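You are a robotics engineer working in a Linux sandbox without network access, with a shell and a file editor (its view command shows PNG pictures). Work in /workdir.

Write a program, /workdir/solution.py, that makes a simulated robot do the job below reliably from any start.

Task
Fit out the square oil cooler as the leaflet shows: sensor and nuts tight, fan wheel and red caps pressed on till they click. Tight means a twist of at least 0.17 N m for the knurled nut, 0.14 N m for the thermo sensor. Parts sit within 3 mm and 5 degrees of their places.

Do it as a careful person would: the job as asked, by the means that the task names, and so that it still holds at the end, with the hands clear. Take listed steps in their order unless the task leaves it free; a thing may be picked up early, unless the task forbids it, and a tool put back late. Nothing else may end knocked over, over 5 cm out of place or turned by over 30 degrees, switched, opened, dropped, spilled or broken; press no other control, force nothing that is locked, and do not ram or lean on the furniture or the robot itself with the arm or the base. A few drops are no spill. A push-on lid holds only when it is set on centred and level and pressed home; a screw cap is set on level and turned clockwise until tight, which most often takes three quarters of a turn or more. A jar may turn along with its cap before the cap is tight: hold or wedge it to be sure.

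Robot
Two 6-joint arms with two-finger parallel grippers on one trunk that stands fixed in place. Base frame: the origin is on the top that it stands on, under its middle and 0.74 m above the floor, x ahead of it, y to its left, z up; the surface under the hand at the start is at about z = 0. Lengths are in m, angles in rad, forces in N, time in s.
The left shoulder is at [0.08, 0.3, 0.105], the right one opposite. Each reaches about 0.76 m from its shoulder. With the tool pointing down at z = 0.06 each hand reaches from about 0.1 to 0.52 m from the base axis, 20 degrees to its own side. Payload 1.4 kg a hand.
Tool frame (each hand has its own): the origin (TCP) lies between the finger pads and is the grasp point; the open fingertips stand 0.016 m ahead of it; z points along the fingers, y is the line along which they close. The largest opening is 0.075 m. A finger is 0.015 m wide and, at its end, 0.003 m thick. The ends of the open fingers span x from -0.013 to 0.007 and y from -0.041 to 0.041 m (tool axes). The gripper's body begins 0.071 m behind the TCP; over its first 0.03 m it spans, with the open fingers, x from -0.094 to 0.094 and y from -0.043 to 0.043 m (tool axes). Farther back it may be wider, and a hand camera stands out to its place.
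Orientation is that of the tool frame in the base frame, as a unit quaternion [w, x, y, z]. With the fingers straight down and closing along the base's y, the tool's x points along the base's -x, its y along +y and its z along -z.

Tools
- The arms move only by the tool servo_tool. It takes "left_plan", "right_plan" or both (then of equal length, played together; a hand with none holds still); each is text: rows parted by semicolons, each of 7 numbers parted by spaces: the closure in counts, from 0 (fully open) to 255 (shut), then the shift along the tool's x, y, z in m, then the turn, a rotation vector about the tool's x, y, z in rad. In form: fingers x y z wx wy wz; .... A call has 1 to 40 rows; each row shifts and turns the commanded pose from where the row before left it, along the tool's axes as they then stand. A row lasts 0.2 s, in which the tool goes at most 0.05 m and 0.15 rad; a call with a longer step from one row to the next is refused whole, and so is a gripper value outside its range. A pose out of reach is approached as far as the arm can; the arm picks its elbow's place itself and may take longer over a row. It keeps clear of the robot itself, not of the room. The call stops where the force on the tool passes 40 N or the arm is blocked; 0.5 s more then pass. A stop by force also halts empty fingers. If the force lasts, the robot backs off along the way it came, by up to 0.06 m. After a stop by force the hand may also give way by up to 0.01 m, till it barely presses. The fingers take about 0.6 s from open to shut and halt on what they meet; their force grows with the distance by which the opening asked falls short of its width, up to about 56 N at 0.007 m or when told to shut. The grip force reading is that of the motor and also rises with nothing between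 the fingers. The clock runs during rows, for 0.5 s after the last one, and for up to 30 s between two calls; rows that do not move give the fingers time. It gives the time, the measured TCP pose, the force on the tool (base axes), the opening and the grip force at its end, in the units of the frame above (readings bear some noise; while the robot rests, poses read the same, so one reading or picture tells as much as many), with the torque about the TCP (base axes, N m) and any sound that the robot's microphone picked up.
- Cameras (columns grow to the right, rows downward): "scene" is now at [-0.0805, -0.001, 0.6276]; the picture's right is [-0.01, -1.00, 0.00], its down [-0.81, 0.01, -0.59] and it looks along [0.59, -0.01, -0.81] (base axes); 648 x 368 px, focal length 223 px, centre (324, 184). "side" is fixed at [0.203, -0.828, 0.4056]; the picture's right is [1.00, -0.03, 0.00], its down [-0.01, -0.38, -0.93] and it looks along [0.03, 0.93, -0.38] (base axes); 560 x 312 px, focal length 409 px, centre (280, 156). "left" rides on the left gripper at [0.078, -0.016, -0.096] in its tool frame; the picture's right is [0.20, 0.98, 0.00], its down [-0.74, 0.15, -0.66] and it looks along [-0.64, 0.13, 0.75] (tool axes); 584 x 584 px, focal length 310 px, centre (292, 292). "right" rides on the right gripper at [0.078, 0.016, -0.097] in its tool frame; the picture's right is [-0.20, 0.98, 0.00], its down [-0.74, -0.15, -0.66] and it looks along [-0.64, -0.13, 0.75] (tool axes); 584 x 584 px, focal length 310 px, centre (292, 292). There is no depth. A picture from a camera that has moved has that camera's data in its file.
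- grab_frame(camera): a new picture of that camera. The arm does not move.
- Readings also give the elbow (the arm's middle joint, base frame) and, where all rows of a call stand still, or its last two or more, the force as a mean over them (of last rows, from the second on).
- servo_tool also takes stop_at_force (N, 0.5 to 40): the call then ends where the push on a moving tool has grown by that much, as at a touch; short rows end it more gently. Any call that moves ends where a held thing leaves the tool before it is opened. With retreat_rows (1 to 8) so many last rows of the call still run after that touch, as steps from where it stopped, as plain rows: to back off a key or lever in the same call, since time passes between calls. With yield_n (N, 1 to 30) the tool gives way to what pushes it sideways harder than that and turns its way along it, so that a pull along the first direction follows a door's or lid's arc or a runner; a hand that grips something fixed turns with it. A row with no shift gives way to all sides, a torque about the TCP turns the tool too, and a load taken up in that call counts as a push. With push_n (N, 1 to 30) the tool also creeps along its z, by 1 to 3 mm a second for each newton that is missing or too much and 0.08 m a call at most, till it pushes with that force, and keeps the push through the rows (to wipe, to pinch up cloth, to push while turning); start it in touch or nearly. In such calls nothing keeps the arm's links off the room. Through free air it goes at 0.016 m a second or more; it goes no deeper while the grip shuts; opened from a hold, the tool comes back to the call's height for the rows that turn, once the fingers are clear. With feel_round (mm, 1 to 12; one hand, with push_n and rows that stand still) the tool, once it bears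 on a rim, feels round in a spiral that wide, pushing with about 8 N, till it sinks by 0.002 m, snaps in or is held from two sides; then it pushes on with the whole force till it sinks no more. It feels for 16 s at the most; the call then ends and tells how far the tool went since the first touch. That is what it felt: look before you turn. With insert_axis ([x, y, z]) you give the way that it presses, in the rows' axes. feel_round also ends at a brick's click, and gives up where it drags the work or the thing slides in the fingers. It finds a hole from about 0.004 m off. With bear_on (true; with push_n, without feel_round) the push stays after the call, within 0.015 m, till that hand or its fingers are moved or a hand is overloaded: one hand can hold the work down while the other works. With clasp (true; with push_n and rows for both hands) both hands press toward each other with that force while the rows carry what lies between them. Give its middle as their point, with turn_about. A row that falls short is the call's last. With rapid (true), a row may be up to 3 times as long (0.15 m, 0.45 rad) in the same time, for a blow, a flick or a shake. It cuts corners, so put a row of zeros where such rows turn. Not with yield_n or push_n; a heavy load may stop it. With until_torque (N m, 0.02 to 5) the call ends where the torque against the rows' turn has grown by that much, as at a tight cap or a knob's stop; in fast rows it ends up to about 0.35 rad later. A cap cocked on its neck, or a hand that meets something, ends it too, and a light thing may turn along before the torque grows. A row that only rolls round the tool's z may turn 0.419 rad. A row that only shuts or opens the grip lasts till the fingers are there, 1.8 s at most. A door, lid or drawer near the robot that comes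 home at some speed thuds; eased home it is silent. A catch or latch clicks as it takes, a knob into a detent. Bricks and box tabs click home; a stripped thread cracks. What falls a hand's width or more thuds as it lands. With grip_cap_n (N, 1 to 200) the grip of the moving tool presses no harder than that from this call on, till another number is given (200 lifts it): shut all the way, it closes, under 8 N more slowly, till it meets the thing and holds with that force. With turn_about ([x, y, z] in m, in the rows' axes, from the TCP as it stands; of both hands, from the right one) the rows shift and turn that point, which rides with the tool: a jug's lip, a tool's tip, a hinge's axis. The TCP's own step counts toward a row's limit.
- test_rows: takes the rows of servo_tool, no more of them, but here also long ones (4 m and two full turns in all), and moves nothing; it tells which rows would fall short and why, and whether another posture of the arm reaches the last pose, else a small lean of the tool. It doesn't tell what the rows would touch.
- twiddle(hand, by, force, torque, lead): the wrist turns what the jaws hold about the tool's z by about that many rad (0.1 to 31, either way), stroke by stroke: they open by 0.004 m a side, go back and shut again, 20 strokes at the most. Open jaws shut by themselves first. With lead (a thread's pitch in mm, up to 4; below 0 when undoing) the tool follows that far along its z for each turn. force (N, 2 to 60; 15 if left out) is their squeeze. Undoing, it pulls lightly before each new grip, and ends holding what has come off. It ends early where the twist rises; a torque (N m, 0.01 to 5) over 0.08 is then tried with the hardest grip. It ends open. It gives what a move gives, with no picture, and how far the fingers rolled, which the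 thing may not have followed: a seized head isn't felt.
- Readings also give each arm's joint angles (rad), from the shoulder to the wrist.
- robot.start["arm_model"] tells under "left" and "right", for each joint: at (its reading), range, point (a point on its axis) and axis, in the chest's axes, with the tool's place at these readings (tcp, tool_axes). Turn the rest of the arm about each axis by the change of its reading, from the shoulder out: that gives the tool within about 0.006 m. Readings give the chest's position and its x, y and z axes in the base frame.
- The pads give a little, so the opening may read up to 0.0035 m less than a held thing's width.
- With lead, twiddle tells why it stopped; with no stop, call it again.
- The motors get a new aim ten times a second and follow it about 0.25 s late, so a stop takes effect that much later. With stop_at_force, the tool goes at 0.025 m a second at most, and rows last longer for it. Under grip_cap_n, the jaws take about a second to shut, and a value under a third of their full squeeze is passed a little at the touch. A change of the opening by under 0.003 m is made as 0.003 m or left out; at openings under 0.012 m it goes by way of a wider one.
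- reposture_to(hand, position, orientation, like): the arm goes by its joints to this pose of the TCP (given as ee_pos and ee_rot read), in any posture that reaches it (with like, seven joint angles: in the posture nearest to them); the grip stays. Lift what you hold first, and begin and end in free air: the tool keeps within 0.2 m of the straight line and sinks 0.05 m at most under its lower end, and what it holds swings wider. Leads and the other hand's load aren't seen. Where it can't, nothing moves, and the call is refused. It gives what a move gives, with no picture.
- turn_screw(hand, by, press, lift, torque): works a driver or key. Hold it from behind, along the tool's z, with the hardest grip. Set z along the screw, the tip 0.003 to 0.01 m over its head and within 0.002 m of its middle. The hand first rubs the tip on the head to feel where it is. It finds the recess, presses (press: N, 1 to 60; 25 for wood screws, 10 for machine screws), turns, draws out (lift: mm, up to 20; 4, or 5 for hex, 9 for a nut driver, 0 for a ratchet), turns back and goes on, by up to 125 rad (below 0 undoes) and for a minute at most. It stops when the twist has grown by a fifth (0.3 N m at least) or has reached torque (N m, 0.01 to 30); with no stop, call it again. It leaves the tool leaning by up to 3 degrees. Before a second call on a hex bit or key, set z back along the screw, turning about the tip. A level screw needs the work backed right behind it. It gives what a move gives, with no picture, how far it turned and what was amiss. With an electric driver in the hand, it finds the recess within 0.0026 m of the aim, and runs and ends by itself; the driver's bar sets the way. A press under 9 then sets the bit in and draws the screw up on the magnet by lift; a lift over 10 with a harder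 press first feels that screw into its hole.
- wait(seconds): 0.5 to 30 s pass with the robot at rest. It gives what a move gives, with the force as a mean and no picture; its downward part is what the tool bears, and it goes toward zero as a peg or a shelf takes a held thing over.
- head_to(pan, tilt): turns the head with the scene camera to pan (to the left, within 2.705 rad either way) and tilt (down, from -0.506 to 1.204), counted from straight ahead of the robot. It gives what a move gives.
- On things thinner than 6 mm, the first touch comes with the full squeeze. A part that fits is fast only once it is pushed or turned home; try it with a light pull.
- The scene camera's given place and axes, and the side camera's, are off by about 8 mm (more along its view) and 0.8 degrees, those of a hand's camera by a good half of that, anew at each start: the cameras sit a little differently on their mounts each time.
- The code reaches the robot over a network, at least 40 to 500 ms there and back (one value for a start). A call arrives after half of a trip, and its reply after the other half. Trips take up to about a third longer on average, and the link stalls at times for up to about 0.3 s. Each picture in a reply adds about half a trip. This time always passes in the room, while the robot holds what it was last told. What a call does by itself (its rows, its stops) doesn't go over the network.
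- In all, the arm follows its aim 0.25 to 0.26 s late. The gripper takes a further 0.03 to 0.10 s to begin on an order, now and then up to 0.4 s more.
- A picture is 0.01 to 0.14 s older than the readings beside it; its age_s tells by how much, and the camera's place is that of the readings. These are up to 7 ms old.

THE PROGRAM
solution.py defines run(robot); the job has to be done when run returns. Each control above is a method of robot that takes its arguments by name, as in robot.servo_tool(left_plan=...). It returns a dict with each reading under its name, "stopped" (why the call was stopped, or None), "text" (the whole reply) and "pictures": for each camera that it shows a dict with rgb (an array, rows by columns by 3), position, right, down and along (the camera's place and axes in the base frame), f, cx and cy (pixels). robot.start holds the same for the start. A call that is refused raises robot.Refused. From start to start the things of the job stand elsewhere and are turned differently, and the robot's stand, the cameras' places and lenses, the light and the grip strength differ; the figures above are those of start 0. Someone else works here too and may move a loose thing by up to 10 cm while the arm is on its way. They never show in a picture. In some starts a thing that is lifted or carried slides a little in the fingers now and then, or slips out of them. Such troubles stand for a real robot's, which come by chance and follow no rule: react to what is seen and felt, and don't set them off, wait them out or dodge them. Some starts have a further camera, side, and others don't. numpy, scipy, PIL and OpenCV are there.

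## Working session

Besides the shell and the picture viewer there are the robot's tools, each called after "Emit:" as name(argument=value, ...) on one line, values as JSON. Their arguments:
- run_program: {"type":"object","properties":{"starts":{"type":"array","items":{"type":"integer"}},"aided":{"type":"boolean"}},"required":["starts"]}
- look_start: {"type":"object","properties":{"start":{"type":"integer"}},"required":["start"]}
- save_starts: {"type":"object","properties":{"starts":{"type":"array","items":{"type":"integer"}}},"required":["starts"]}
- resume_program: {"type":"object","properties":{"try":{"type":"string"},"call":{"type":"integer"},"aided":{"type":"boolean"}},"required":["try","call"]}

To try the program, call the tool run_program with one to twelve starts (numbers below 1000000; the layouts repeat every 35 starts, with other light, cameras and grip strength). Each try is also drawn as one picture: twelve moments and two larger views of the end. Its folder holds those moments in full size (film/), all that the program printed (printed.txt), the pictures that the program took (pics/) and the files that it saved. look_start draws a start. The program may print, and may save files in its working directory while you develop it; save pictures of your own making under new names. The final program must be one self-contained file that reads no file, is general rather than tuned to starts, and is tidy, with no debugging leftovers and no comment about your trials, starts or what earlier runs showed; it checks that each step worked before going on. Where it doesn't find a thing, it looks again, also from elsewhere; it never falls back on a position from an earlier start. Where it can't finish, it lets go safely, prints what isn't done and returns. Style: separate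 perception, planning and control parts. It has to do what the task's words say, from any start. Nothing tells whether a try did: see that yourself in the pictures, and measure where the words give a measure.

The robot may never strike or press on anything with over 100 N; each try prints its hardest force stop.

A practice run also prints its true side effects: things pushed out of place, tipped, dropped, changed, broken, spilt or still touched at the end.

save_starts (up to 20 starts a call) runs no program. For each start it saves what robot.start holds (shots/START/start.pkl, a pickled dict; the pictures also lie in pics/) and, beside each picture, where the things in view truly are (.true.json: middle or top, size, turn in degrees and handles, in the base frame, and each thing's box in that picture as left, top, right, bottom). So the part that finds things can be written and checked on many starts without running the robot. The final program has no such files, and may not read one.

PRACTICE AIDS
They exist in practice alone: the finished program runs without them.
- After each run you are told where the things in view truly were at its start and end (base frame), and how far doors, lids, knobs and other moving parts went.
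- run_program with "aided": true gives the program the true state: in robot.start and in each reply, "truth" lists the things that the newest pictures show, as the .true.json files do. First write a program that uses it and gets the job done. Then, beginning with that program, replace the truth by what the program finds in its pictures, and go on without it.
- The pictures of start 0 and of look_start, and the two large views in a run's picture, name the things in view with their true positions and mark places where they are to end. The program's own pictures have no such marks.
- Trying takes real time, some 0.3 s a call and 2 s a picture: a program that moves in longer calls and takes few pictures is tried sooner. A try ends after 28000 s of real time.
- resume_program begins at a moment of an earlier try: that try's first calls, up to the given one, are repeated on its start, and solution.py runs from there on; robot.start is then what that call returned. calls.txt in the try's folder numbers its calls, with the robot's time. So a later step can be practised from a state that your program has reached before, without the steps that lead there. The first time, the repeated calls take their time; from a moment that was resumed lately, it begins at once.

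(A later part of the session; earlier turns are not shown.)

Emit:
run_program(starts=[26,28,25,0,1,2], aided=true)

```text
start 26: the program crashed; ended at 719 s after 286 calls; force stops 0; side effects: none; picture: runs/022_start26/film.png
truly, at the start (base frame, m): square oil cooler middle [0.244, 0.529, 0.069], turned -179.0 degrees; fan shroud middle [0.192, 0.779, 0.03], turned -77.0 degrees; fan motor middle [0.461, 0.655, 0.02], turned -106.0 degrees; fan guard middle [0.262, 0.171, 0.009], turned 91.0 degrees; rubber spacer middle [0.492, 0.561, 0.006], turned -111.0 degrees; rubber spacer middle [0.47, 0.473, 0.006], turned 108.0 degrees; rubber spacer middle [0.343, 0.294, 0.006], turned 125.0 degrees; rubber spacer middle [0.613, 0.134, 0.006], turned -144.0 degrees; fan wheel middle [0.62, 0.821, 0.012], turned 7.0 degrees; knurled nut middle [0.416, 0.142, 0.008], turned -105.0 degrees; knurled nut middle [0.458, 0.285, 0.008], turned 180.0 degrees; knurled nut middle [0.405, 0.288, 0.008], turned -121.0 degrees; knurled nut middle [0.478, 0.165, 0.008], turned 112.0 degrees; port cap middle [0.457, 0.738, 0.008], turned -23.0 degrees; port cap middle [0.458, 0.388, 0.008], turned -32.0 degrees; thermo sensor middle [0.393, 0.384, 0.018], turned -135.0 degrees
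truly, at the end (base frame, m): square oil cooler middle [0.244, 0.529, 0.069], turned -179.0 degrees; fan shroud middle [0.192, 0.779, 0.03], turned -77.0 degrees; fan motor middle [0.461, 0.655, 0.02], turned -106.0 degrees; fan guard middle [0.262, 0.171, 0.009], turned 91.0 degrees; rubber spacer middle [0.47, 0.473, 0.006], turned 108.0 degrees; rubber spacer middle [0.343, 0.294, 0.006], turned 125.0 degrees; rubber spacer middle [0.613, 0.134, 0.006], turned -144.0 degrees; fan wheel middle [0.618, 0.823, 0.012], turned 15.0 degrees; knurled nut middle [0.416, 0.142, 0.008], turned -105.0 degrees; knurled nut middle [0.458, 0.285, 0.008], turned 180.0 degrees; knurled nut middle [0.405, 0.288, 0.008], turned -121.0 degrees; knurled nut middle [0.478, 0.165, 0.008], turned 112.0 degrees; port cap middle [0.457, 0.738, 0.008], turned -23.0 degrees; port cap middle [0.458, 0.388, 0.008], turned -32.0 degrees; thermo sensor middle [0.393, 0.384, 0.018], turned -135.0 degrees; scrap tray middle [0.3, -0.01, 0.013], turned -90.0 degrees
Setback: the fan wheel is not to be found.
Setback: the fan wheel is not to be found.
Setback: the fan wheel is not to be found.
Setback: the fan wheel is not to be found.
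Setback: the fan wheel is not to be found.
Setback: the fan wheel is not to be found.
Setback: the fan wheel is not to be found.
calls 286 views 127 real s 905
Traceback (most recent call last):
  File "solution.py", line 14, in run
    def run(robot): dev3.logged(robot,main=main,cap=900)
                    ~~~~~~~~~~~^^^^^^^^^^^^^^^^^^^^^^^^^
  File "/workdir/dev3.py", line 49, in logged
    try: (main or M.run)(log)
         ~~~~~~~~~~~~~~~^^^^^
  File "solution.py", line 13, in main
    job.persist(step)
    ~~~~~~~~~~~^^^^^^
  File "/workdir/all.py", line 2457, in persist
    done, self.setbacks = step(*arguments), 0
                          ~~~~^^^^^^^^^^^^
  File "solution.py", line 11, in step
    x=job.find([t]);a=true_of(log,x);job.drag(x);x=job.find([t]);b=true_of(log,x)
  File "/workdir/all.py", line 2106, in find
    self.look_about(search)
    ~~~~~~~~~~~~~~~^^^^^^^^
  File "/workdir/dev3.py", line 9, in g
    log.say(name.upper(),desc(self,*a,**k));return f(self,*a,**k)
                                                   ~^^^^^^^^^^^^^
  File "/workdir/all.py", line 2077, in look_about
    view = self.scene.look(hand.side)
  File "/workdir/dev2.py", line 39, in look2
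    v=look(self,name)
  File "/workdir/all.py", line 1093, in look
    self.pictures[name] = Picture(self.robot.grab_frame(camera=name)["pictures"][name])
                                  ~~~~~~~~~~~~~~~~~~~~~^^^^^^^^^^^^^
  File "/workdir/dev2.py", line 13, in call
    if time.time()-s.t0>s.cap: raise TimeoutError('dev cap')
                               ^^^^^^^^^^^^^^^^^^^^^^^^^^^^^
TimeoutError: dev cap

start 28: the program crashed; ended at 734 s after 216 calls; force stops 0; side effects: none; picture: runs/022_start28/film.png
truly, at the start (base frame, m): square oil cooler middle [0.276, 0.296, 0.069], turned -84.0 degrees; fan shroud middle [0.171, 0.552, 0.03], turned 5.0 degrees; fan motor middle [0.428, 0.433, 0.02], turned 144.0 degrees; fan guard middle [0.214, 0.017, 0.009], turned 137.0 degrees; rubber spacer middle [0.433, 0.237, 0.006], turned 4.0 degrees; rubber spacer middle [0.488, 0.187, 0.006], turned -129.0 degrees; rubber spacer middle [0.41, 0.095, 0.006], turned -117.0 degrees; rubber spacer middle [0.451, 0.031, 0.006], turned -12.0 degrees; fan wheel middle [0.563, 0.643, 0.012], turned 22.0 degrees; knurled nut middle [0.4, 0.047, 0.008], turned -96.0 degrees; knurled nut middle [0.465, -0.017, 0.008], turned 108.0 degrees; knurled nut middle [0.448, -0.119, 0.008], turned 112.0 degrees; knurled nut middle [0.696, 0.039, 0.008], turned 176.0 degrees; port cap middle [0.492, 0.295, 0.008], turned 53.0 degrees; port cap middle [0.366, 0.507, 0.008], turned -103.0 degrees; thermo sensor middle [0.496, 0.074, 0.018], turned -174.0 degrees
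truly, at the end (base frame, m): square oil cooler middle [0.276, 0.296, 0.069], turned -84.0 degrees; fan shroud middle [0.171, 0.552, 0.03], turned 5.0 degrees; fan motor middle [0.428, 0.433, 0.02], turned 144.0 degrees; fan guard middle [0.214, 0.017, 0.009], turned 137.0 degrees; rubber spacer middle [0.433, 0.237, 0.006], turned 4.0 degrees; rubber spacer middle [0.488, 0.187, 0.006], turned -129.0 degrees; rubber spacer middle [0.41, 0.095, 0.006], turned -117.0 degrees; rubber spacer middle [0.451, 0.031, 0.006], turned -12.0 degrees; fan wheel middle [0.563, 0.643, 0.012], turned 22.0 degrees; knurled nut middle [0.4, 0.047, 0.008], turned -96.0 degrees; knurled nut middle [0.465, -0.017, 0.008], turned 108.0 degrees; knurled nut middle [0.448, -0.119, 0.008], turned 112.0 degrees; knurled nut middle [0.691, 0.034, 0.012], turned 107.0 degrees; port cap middle [0.492, 0.295, 0.008], turned 53.0 degrees; port cap middle [0.366, 0.507, 0.008], turned -103.0 degrees; thermo sensor middle [0.496, 0.074, 0.018], turned -174.0 degrees
knurled nut [0.696, 0.039, 0.008] -> ([0.693, 0.04, 0.01], 46)
Setback: the knurled nut is not to be found.
Setback: the knurled nut is not to be found.
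Setback: the knurled nut is not to be found.
Setback: the knurled nut is not to be found.
calls 216 views 80 real s 901
Traceback (most recent call last):
  File "solution.py", line 14, in run
    def run(robot): dev3.logged(robot,main=main,cap=900)
                    ~~~~~~~~~~~^^^^^^^^^^^^^^^^^^^^^^^^^
  File "/workdir/dev3.py", line 49, in logged
    try: (main or M.run)(log)
         ~~~~~~~~~~~~~~~^^^^^
  File "solution.py", line 13, in main
    job.persist(step)
    ~~~~~~~~~~~^^^^^^
  File "/workdir/all.py", line 2457, in persist
    done, self.setbacks = step(*arguments), 0
                          ~~~~^^^^^^^^^^^^
  File "solution.py", line 11, in step
    x=job.find([t]);a=true_of(log,x);job.drag(x);x=job.find([t]);b=true_of(log,x)
  File "/workdir/all.py", line 2106, in find
    self.look_about(search)
    ~~~~~~~~~~~~~~~^^^^^^^^
  File "/workdir/dev3.py", line 9, in g
    log.say(name.upper(),desc(self,*a,**k));return f(self,*a,**k)
                                                   ~^^^^^^^^^^^^^
  File "/workdir/all.py", line 2077, in look_about
    view = self.scene.look(hand.side)
  File "/workdir/dev2.py", line 39, in look2
    v=look(self,name)
  File "/workdir/all.py", line 1093, in look
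    self.pictures[name] = Picture(self.robot.grab_frame(camera=name)["pictures"][name])
                                  ~~~~~~~~~~~~~~~~~~~~~^^^^^^^^^^^^^
  File "/workdir/dev2.py", line 13, in call
    if time.time()-s.t0>s.cap: raise TimeoutError('dev cap')
                               ^^^^^^^^^^^^^^^^^^^^^^^^^^^^^
TimeoutError: dev cap

start 25: the program ran to its end; ended at 480 s after 169 calls; force stops 0; side effects: none; picture: runs/022_start25/film.png
truly, at the start (base frame, m): square oil cooler middle [0.315, 0.2, 0.069], turned -92.0 degrees; fan shroud middle [0.242, 0.459, 0.03], turned 87.0 degrees; fan motor middle [0.483, 0.339, 0.02], turned -63.0 degrees; fan guard middle [0.17, -0.107, 0.009], turned -92.0 degrees; rubber spacer middle [0.498, 0.241, 0.006], turned -7.0 degrees; rubber spacer middle [0.37, -0.153, 0.006], turned 157.0 degrees; rubber spacer middle [0.329, -0.095, 0.006], turned -150.0 degrees; rubber spacer middle [0.69, -0.136, 0.006], turned -127.0 degrees; fan wheel middle [0.431, 0.506, 0.012], turned -59.0 degrees; knurled nut middle [0.635, -0.079, 0.008], turned 122.0 degrees; knurled nut middle [0.461, 0.0, 0.008], turned 99.0 degrees; knurled nut middle [0.329, -0.036, 0.008], turned 127.0 degrees; knurled nut middle [0.523, -0.179, 0.008], turned 38.0 degrees; port cap middle [0.446, 0.17, 0.008], turned -167.0 degrees; port cap middle [0.504, 0.16, 0.008], turned -180.0 degrees; thermo sensor middle [0.496, 0.054, 0.018], turned -17.0 degrees
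truly, at the end (base frame, m): square oil cooler middle [0.315, 0.2, 0.069], turned -92.0 degrees; fan shroud middle [0.242, 0.459, 0.03], turned 87.0 degrees; fan motor middle [0.483, 0.339, 0.02], turned -63.0 degrees; fan guard middle [0.17, -0.107, 0.009], turned -92.0 degrees; rubber spacer middle [0.499, 0.241, 0.006], turned -15.0 degrees; rubber spacer middle [0.37, -0.153, 0.006], turned 157.0 degrees; rubber spacer middle [0.329, -0.095, 0.006], turned -150.0 degrees; rubber spacer middle [0.69, -0.136, 0.006], turned -127.0 degrees; fan wheel middle [0.431, 0.506, 0.012], turned -59.0 degrees; knurled nut middle [0.641, -0.07, 0.008], turned 105.0 degrees; knurled nut middle [0.461, 0.0, 0.008], turned 99.0 degrees; knurled nut middle [0.329, -0.036, 0.008], turned 127.0 degrees; knurled nut middle [0.523, -0.179, 0.008], turned 38.0 degrees; port cap middle [0.446, 0.17, 0.008], turned -167.0 degrees; port cap middle [0.504, 0.16, 0.008], turned -180.0 degrees; thermo sensor middle [0.496, 0.054, 0.018], turned -17.0 degrees
rubber spacer [0.498, 0.241, 0.006] -> ([0.499, 0.241, 0.006], 0)
Setback: the knurled nut is not to be found.
Setback: the knurled nut is not to be found.
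knurled nut [0.638, -0.072, 0.008] -> ([0.641, -0.07, 0.008], 0)
calls 169 views 64 real s 613

start 0: the program ran to its end; ended at 80 s after 35 calls; force stops 0; side effects: none; picture: runs/022_start0/film.png
truly, at the start (base frame, m): square oil cooler middle [0.262, 0.125, 0.069], turned 180.0 degrees; fan shroud middle [0.276, 0.411, 0.03], turned -175.0 degrees; fan motor middle [0.445, 0.263, 0.02], turned 154.0 degrees; fan guard middle [0.243, -0.223, 0.009], turned 75.0 degrees; rubber spacer middle [0.459, 0.041, 0.006], turned -30.0 degrees; rubber spacer middle [0.352, -0.054, 0.006], turned 100.0 degrees; rubber spacer middle [0.316, -0.013, 0.006], turned -168.0 degrees; rubber spacer middle [0.404, -0.021, 0.006], turned -141.0 degrees; fan wheel middle [0.497, 0.45, 0.012], turned -87.0 degrees; knurled nut middle [0.475, 0.173, 0.008], turned -56.0 degrees; knurled nut middle [0.418, -0.341, 0.008], turned 57.0 degrees; knurled nut middle [0.487, 0.108, 0.008], turned 65.0 degrees; knurled nut middle [0.452, -0.266, 0.008], turned -95.0 degrees; port cap middle [0.246, 0.289, 0.008], turned -82.0 degrees; port cap middle [0.191, -0.036, 0.008], turned -151.0 degrees; thermo sensor middle [0.386, -0.292, 0.018], turned 96.0 degrees
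truly, at the end (base frame, m): square oil cooler middle [0.262, 0.125, 0.069], turned 180.0 degrees; fan shroud middle [0.276, 0.411, 0.03], turned -175.0 degrees; fan motor middle [0.445, 0.263, 0.02], turned 154.0 degrees; fan guard middle [0.243, -0.223, 0.009], turned 75.0 degrees; rubber spacer middle [0.459, 0.041, 0.006], turned -30.0 degrees; rubber spacer middle [0.352, -0.054, 0.006], turned 100.0 degrees; rubber spacer middle [0.316, -0.013, 0.006], turned -168.0 degrees; rubber spacer middle [0.404, -0.021, 0.006], turned -141.0 degrees; fan wheel middle [0.497, 0.45, 0.012], turned -87.0 degrees; knurled nut middle [0.475, 0.173, 0.008], turned -56.0 degrees; knurled nut middle [0.418, -0.341, 0.008], turned 57.0 degrees; knurled nut middle [0.479, 0.109, 0.01], turned 66.0 degrees; knurled nut middle [0.452, -0.266, 0.008], turned -95.0 degrees; port cap middle [0.246, 0.289, 0.008], turned -82.0 degrees; port cap middle [0.22, -0.033, 0.008], turned -151.0 degrees; thermo sensor middle [0.386, -0.292, 0.018], turned 96.0 degrees
port cap [0.191, -0.036, 0.008] -> ([0.22, -0.033, 0.008], 0)
knurled nut [0.487, 0.108, 0.008] -> ([0.479, 0.109, 0.01], 46)
calls 35 views 13 real s 111

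start 1: the program ran to its end; ended at 106 s after 41 calls; force stops 0; side effects: none; picture: runs/022_start1/film.png
truly, at the start (base frame, m): square oil cooler middle [0.246, 0.086, 0.069], turned 98.0 degrees; fan shroud middle [0.303, 0.39, 0.03], turned -91.0 degrees; fan motor middle [0.47, 0.257, 0.02], turned 43.0 degrees; fan guard middle [0.268, -0.236, 0.009], turned -2.0 degrees; rubber spacer middle [0.382, 0.135, 0.006], turned -169.0 degrees; rubber spacer middle [0.283, -0.12, 0.006], turned -97.0 degrees; rubber spacer middle [0.64, -0.232, 0.006], turned -155.0 degrees; rubber spacer middle [0.395, 0.018, 0.006], turned 116.0 degrees; fan wheel middle [0.551, 0.426, 0.012], turned -47.0 degrees; knurled nut middle [0.555, -0.173, 0.008], turned -30.0 degrees; knurled nut middle [0.417, -0.117, 0.008], turned 164.0 degrees; knurled nut middle [0.479, -0.16, 0.008], turned -39.0 degrees; knurled nut middle [0.413, -0.234, 0.008], turned -175.0 degrees; port cap middle [0.475, 0.008, 0.008], turned 128.0 degrees; port cap middle [0.485, 0.167, 0.008], turned 96.0 degrees; thermo sensor middle [0.453, 0.093, 0.018], turned -76.0 degrees
truly, at the end (base frame, m): square oil cooler middle [0.246, 0.086, 0.069], turned 98.0 degrees; fan shroud middle [0.303, 0.39, 0.03], turned -91.0 degrees; fan motor middle [0.47, 0.257, 0.02], turned 43.0 degrees; fan guard middle [0.265, -0.236, 0.009], turned -2.0 degrees; rubber spacer middle [0.382, 0.135, 0.006], turned -169.0 degrees; rubber spacer middle [0.283, -0.12, 0.006], turned -97.0 degrees; rubber spacer middle [0.64, -0.232, 0.006], turned -155.0 degrees; rubber spacer middle [0.395, 0.018, 0.006], turned 116.0 degrees; fan wheel middle [0.586, 0.432, 0.012], turned -46.0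 degrees; knurled nut middle [0.555, -0.173, 0.008], turned -30.0 degrees; knurled nut middle [0.417, -0.117, 0.008], turned 164.0 degrees; knurled nut middle [0.479, -0.16, 0.008], turned -39.0 degrees; knurled nut middle [0.413, -0.234, 0.008], turned -175.0 degrees; port cap middle [0.475, 0.008, 0.008], turned 128.0 degrees; port cap middle [0.485, 0.167, 0.008], turned 96.0 degrees; thermo sensor middle [0.453, 0.093, 0.018], turned -76.0 degrees
fan wheel [0.551, 0.426, 0.012] -> ([0.586, 0.432, 0.012], 0)
fan guard [0.268, -0.236, 0.009] -> ([0.265, -0.236, 0.009], 0)
calls 41 views 16 real s 127

start 2: the program ran to its end; ended at 80 s after 31 calls; force stops 0; side effects: none; picture: runs/022_start2/film.png
truly, at the start (base frame, m): square oil cooler middle [0.253, 0.236, 0.069], turned -88.0 degrees; fan shroud middle [0.166, 0.497, 0.03], turned -100.0 degrees; fan motor middle [0.4, 0.401, 0.02], turned 82.0 degrees; fan guard middle [0.199, -0.069, 0.009], turned 96.0 degrees; rubber spacer middle [0.45, -0.196, 0.006], turned -116.0 degrees; rubber spacer middle [0.562, -0.099, 0.006], turned 7.0 degrees; rubber spacer middle [0.498, 0.302, 0.006], turned 178.0 degrees; rubber spacer middle [0.337, -0.165, 0.006], turned -174.0 degrees; fan wheel middle [0.589, 0.529, 0.012], turned 80.0 degrees; knurled nut middle [0.41, 0.197, 0.008], turned -52.0 degrees; knurled nut middle [0.501, 0.028, 0.008], turned -107.0 degrees; knurled nut middle [0.392, -0.068, 0.008], turned -109.0 degrees; knurled nut middle [0.6, -0.188, 0.008], turned -126.0 degrees; port cap middle [0.434, 0.121, 0.008], turned -45.0 degrees; port cap middle [0.444, 0.474, 0.008], turned -20.0 degrees; thermo sensor middle [0.482, -0.135, 0.018], turned 133.0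 degrees
truly, at the end (base frame, m): square oil cooler middle [0.253, 0.236, 0.069], turned -88.0 degrees; fan shroud middle [0.166, 0.497, 0.03], turned -100.0 degrees; fan motor middle [0.401, 0.401, 0.02], turned 82.0 degrees; fan guard middle [0.199, -0.069, 0.009], turned 96.0 degrees; rubber spacer middle [0.45, -0.196, 0.006], turned -116.0 degrees; rubber spacer middle [0.562, -0.099, 0.006], turned 7.0 degrees; rubber spacer middle [0.498, 0.302, 0.006], turned 178.0 degrees; rubber spacer middle [0.337, -0.165, 0.006], turned -174.0 degrees; fan wheel middle [0.589, 0.529, 0.012], turned 80.0 degrees; knurled nut middle [0.41, 0.197, 0.008], turned -52.0 degrees; knurled nut middle [0.501, 0.028, 0.008], turned -107.0 degrees; knurled nut middle [0.392, -0.068, 0.008], turned -109.0 degrees; knurled nut middle [0.6, -0.188, 0.008], turned -126.0 degrees; port cap middle [0.434, 0.121, 0.008], turned -45.0 degrees; port cap middle [0.444, 0.474, 0.008], turned -20.0 degrees; thermo sensor middle [0.49, -0.119, 0.015], turned 130.0 degrees
thermo sensor [0.482, -0.135, 0.018] -> ([0.49, -0.119, 0.015], 56)
fan motor [0.4, 0.401, 0.02] -> ([0.401, 0.401, 0.02], 0)
calls 31 views 11 real s 109
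```

```bash
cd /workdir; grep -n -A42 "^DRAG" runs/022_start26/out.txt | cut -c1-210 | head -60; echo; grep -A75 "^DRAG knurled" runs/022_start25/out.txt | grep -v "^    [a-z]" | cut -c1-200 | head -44
```

```text
79:DRAG fan wheel (618.9 814.9 -0.0 | tilt -0.0 -0.0 yaw 18.3)
80-#23 t80 l servo 40  p [611.5 808.4  49.7] F [0.8, 1.3, 1.2] [-0.09, 0.04, 0.0] w 0.0 43.6 
81-#24 t80 l servo 1  p [611.8 808.   45.7] F [-2.0, -2.1, 1.7] [-0.07, 0.02, 0.02] w 0.0 43.3 
82-#25 pic left view 10
83-    fan wheel ok sup 0.68 share 1.00 sur 1.7 d[7.8 2.6 6.5] (619.6 815.0 -0.1 | tilt -0.0 -0.0 yaw 18.3) true [620. 821.] z[ 0. 24.] tilt 0 yaw 7.0
84-#26 t82 l servo 5  p [617.3 808.6  30.5] F [-6.5, -5.8, 2.4] [-0.04, 0.03, 0.02] w 0.0 42.8 
85-   lag [-0.4 -1.3 -0.8]
86-#27 t84 l servo 5  p [617.7 809.6  23.5] F [-7.7, -4.8, 5.1] [0.03, -0.05, -0.01] w 0.0 43.3 
87-#28 t92 l servo 40  p [575.7 792.5   9. ] F [3.3, 4.7, 1.1] [-0.13, 0.04, -0.01] w 0.0 43.7 
88-#29 t94 l servo 5  p [576.2 793.5  13.7] F [0.9, 1.1, -2.3] [-0.05, -0.01, -0.04] w 0.0 42.7 
89-#30 t95 l servo 4  p [577.4 793.9  38.2] F [4.3, 2.9, -1.7] [0.01, -0.05, 0.01] w 0.0 43.2 
90-   lag [ 0.6  1.8 -6.4]
91-#31 pic left view 11
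92-    FALLFIND fan wheel (618.7 814.3 0.6 | tilt -1.5 -0.4 yaw 19.0) [618. 814.  13.] T2 True true [619. 821.] z[ 0. 24.] tilt 0 yaw 7.0 cpu 0.2
93-EXAMINE fan wheel (618.7 814.3 0.6 | tilt -1.5 -0.4 yaw 19.0)
94-#32 t101 l servo 19  p [572.2 775.6 139.8] F [0.5, 1.2, -1.7] [0.07, 0.0, -0.02] w 74.9 0.1 
95-#33 pic left view 12
96-    FALLFIND fan wheel none true [618. 823.] z[ 0. 24.] tilt 0 yaw 15.0 cpu 0.1
97-LOOK_ABOUT ['scrap tray', 'fan wheel']
98-#34 t106 l servo 20  p [423.  661.3 138.9] F [4.4, 4.5, 1.1] [0.03, -0.02, -0.03] w 74.9 0.1 
99-#35 pic left view 13
100-    fan shroud ok sup 0.72 share 0.30 sur 1.0 d[-2.9  0.8  0.7] (195.0 773.6 -0.1 | tilt 0.1 -0.1 yaw 12.7) true [192. 779.] z[ 0. 60.] tilt 0 yaw -77.0
101-    fan motor ok sup 0.55 share 1.00 sur 1.3 d[ 2.  -1.1  0.6] (463.4 649.5 -0.0 | tilt 0.0 0.0 yaw -0.0) true [461. 655.] z[ 0. 40.] tilt 0 yaw -106.0
102-    port cap ok sup 0.88 share 1.00 sur 2.1 d[ 0.1  0.2 -0.2] (459.8 732.2 0.1 | tilt -0.0 -0.0 yaw 0.0) true [457. 738.] z[ 0. 16.] tilt 0 yaw -23.0
103-    FALLFIND fan wheel none true [618. 823.] z[ 0. 24.] tilt 0 yaw 15.0 cpu 0.1
104-LOOK_ABOUT ['scrap tray', 'fan wheel']
105-#36 t109 l servo 6  p [498.3 636.2 153.7] F [-5.0, -3.9, -2.1] [-0.03, 0.03, 0.06] w 74.9 0.2 
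106-#37 pic left view 14
107-    fan motor ok sup 0.71 share 1.00 sur 2.4 d[ 2.5 -1.2 -0.7] (463.6 649.5 -0.0 | tilt -0.0 0.0 yaw -0.0) true [461. 655.] z[ 0. 40.] tilt 0 yaw -106.0
108-    port cap ok sup 0.85 share 0.96 sur 1.7 d[0.3 0.  0.7] (460.0 732.3 0.1 | tilt -0.0 -0.0 yaw 0.0) true [457. 738.] z[ 0. 16.] tilt 0 yaw -23.0
109-    FALLFIND fan wheel (621.4 814.6 0.7 | tilt -0.2 0.0 yaw 26.1) [621. 815.  13.] T0 True true [618. 823.] z[ 0. 24.] tilt 0 yaw 15.0 cpu 0.1
110-EXAMINE fan wheel (621.4 814.6 0.7 | tilt -0.2 0.0 yaw 26.1)
111-#38 t114 l servo 17  p [577.7 772.4 149.8] F [-3.0, -3.3, -0.5] [-0.01, 0.03, 0.03] w 74.9 0.1 
112-#39 pic left view 15
113-    FALLFIND fan wheel none true [618. 823.] z[ 0. 24.] tilt 0 yaw 15.0 cpu 0.0
114-LOOK_ABOUT ['scrap tray', 'fan wheel']
115-#40 t120 l servo 24  p [508.8 539.3 123.2] F [0.1, -0.1, -0.1] [-0.05, -0.06, 0.03] w 74.9 0.0 
116-#41 pic left view 16
117-    rubber spacer ok sup 0.84 share 1.00 sur 0.9 d[-0.7 -0.6 -0.7] (494.7 554.6 -0.0 | tilt -0.0 0.0 yaw 0.0) true [492. 561.] z[ 0. 12.] tilt 0 yaw -111.0
118-    rubber spacer ok sup 0.80 share 1.00 sur 0.9 d[-0.8 -0.   0.5] (471.7 467.1 0.0 | tilt -0.0 0.0 yaw 0.0) true [470. 473.] z[ 0. 12.] tilt 0 yaw 108.0
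119-    FALLFIND fan wheel (620.7 815.4 1.1 | tilt -0.5 -0.2 yaw 26.1) [621. 815.  13.] T1 True true [618. 823.] z[ 0. 24.] tilt 0 yaw 15.0 cpu 0.1
120-EXAMINE fan wheel (620.7 815.4 1.1 | tilt -0.5 -0.2 yaw 26.1)
121-#42 t126 l servo 25  p [574.6 773.8 147.4] F [-3.8, -4.0, -0.6] [-0.04, 0.06, -0.01] w 74.9 0.1 

DRAG knurled nut (635.1 -78.1 -0.0 | tilt -0.0 0.0 yaw 0.0)
#42 t126 l servo 13  p [292.7 299.1 273.5] F [1.4, -0.2, 1.6] [0.01, -0.02, -0.04] w 74.6 0.0 
#43 t132 r servo 22  p [633.9 -75.5  62.6] F [-2.1, -0.5, 1.7] [-0.02, 0.06, 0.01] w 0.0 45.3 
#44 pic right view 17
#45 t134 r servo 5  p [628.3 -77.   36.7] F [0.3, -1.5, 1.6] [0.0, 0.0, -0.02] w 0.0 45.0 
   lag [-3.9 -0.  -3.6]
#46 t135 r servo 1  p [630.4 -76.5  36. ] F [-0.5, -0.1, 0.5] [-0.05, 0.01, 0.01] w 0.0 44.6 
   lag [-1.7  0.5 -4.2]
#47 t135 r servo 1  p [632.8 -76.4  36. ] F [5.3, 1.6, 1.7] [0.0, 0.05, -0.01] w 0.0 45.2 
   lag [ 0.7  0.7 -4.1]
#48 t136 r servo 1  p [632.7 -76.1  35.8] F [0.2, -0.3, -0.2] [0.02, 0.0, 0.04] w 0.0 45.1 
   lag [ 0.6  1.1 -4.1]
#49 t137 r servo 2  p [632.6 -77.1  34.7] F [5.9, 1.4, 5.4] [-0.01, 0.02, -0.06] w 0.0 45.1 
#50 t144 r servo 29  p [584.9 -91.   19.7] F [6.2, 1.2, 0.9] [0.03, 0.04, -0.01] w 0.0 45.2 
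#51 t145 r servo 3  p [586.  -86.8  27. ] F [2.9, -0.6, 0.0] [-0.04, 0.03, -0.02] w 0.0 45.2 
#52 t146 r servo 4  p [586.4 -86.9  47.9] F [0.0, -0.1, -2.9] [0.0, -0.08, -0.03] w 0.0 44.8 
   lag [-1.  -3.4 -7.2]
#53 pic right view 18
    FALLFIND knurled nut (635.1 -74.2 0.8 | tilt 4.0 -1.1 yaw 0.0) [636. -74.   9.] T4 True true [636. -74.] z[ 0. 16.] tilt 0 yaw 107.0 cpu 1.4
EXAMINE knurled nut (635.1 -74.2 0.8 | tilt 4.0 -1.1 yaw 0.0)
#54 t154 r servo 27  p [629.1 -78.8 159.4] F [-8.8, -1.7, -2.5] [0.01, 0.02, 0.05] w 75.0 0.1 
#55 pic right view 19
    FALLFIND knurled nut none true [636. -74.] z[ 0. 16.] tilt 0 yaw 107.0 cpu 0.2
LOOK_ABOUT ['knurled nut']
#56 t159 r servo 14  p [443.5 -85.8 133.8] F [1.4, -0.6, 0.6] [0.05, 0.03, 0.04] w 75.0 0.0 
#57 pic right view 20
    FALLFIND knurled nut (636.3 -73.3 -0.0 | tilt 4.1 1.6 yaw -0.0) [637. -73.   8.] T4 True true [636. -74.] z[ 0. 16.] tilt 0 yaw 107.0 cpu 1.9
EXAMINE knurled nut (636.3 -73.3 -0.0 | tilt 4.1 1.6 yaw -0.0)
#58 t165 r servo 15  p [629.9 -79.9 153. ] F [-5.7, -0.6, -1.8] [-0.06, 0.02, -0.02] w 75.0 0.0 
#59 pic right view 21
    FALLFIND knurled nut none true [636. -74.] z[ 0. 16.] tilt 0 yaw 107.0 cpu 0.2
LOOK_ABOUT ['knurled nut']
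#60 t170 r servo 14  p [424.1 -89.  143.4] F [1.5, 1.3, 0.7] [0.07, 0.04, 0.01] w 75.0 0.1 
#61 pic right view 22
    FALLFIND knurled nut (635.7 -73.4 -0.2 | tilt 4.4 -0.2 yaw -0.0) [636. -73.   8.] T4 True true [636. -74.] z[ 0. 16.] tilt 0 yaw 107.0 cpu 1.8
EXAMINE knurled nut (635.7 -73.4 -0.2 | tilt 4.4 -0.2 yaw -0.0)
#62 t176 r servo 15  p [630.  -78.9 157. ] F [-5.0, 0.1, -0.9] [-0.09, 0.04, -0.02] w 75.0 0.0 
#63 pic right view 23
    FALLFIND knurled nut none true [636. -74.] z[ 0. 16.] tilt 0 yaw 107.0 cpu 0.2
LOOK_ABOUT ['knurled nut']
#64 t180 r servo 8  p [ 471.9 -107.1  198.5] F [3.5, 1.1, 3.1] [0.02, 0.0, 0.03] w 75.0 0.1 
#65 pic right view 24
    FALLFIND knurled nut (636.9 -73.9 -0.1 | tilt 3.2 1.1 yaw -0.0) [637. -74.   8.] T3 True true [636. -74.] z[ 0. 16.] tilt 0 yaw 107.0 cpu 2.1
EXAMINE knurled nut (636.9 -73.9 -0.1 | tilt 3.2 1.1 yaw -0.0)
```

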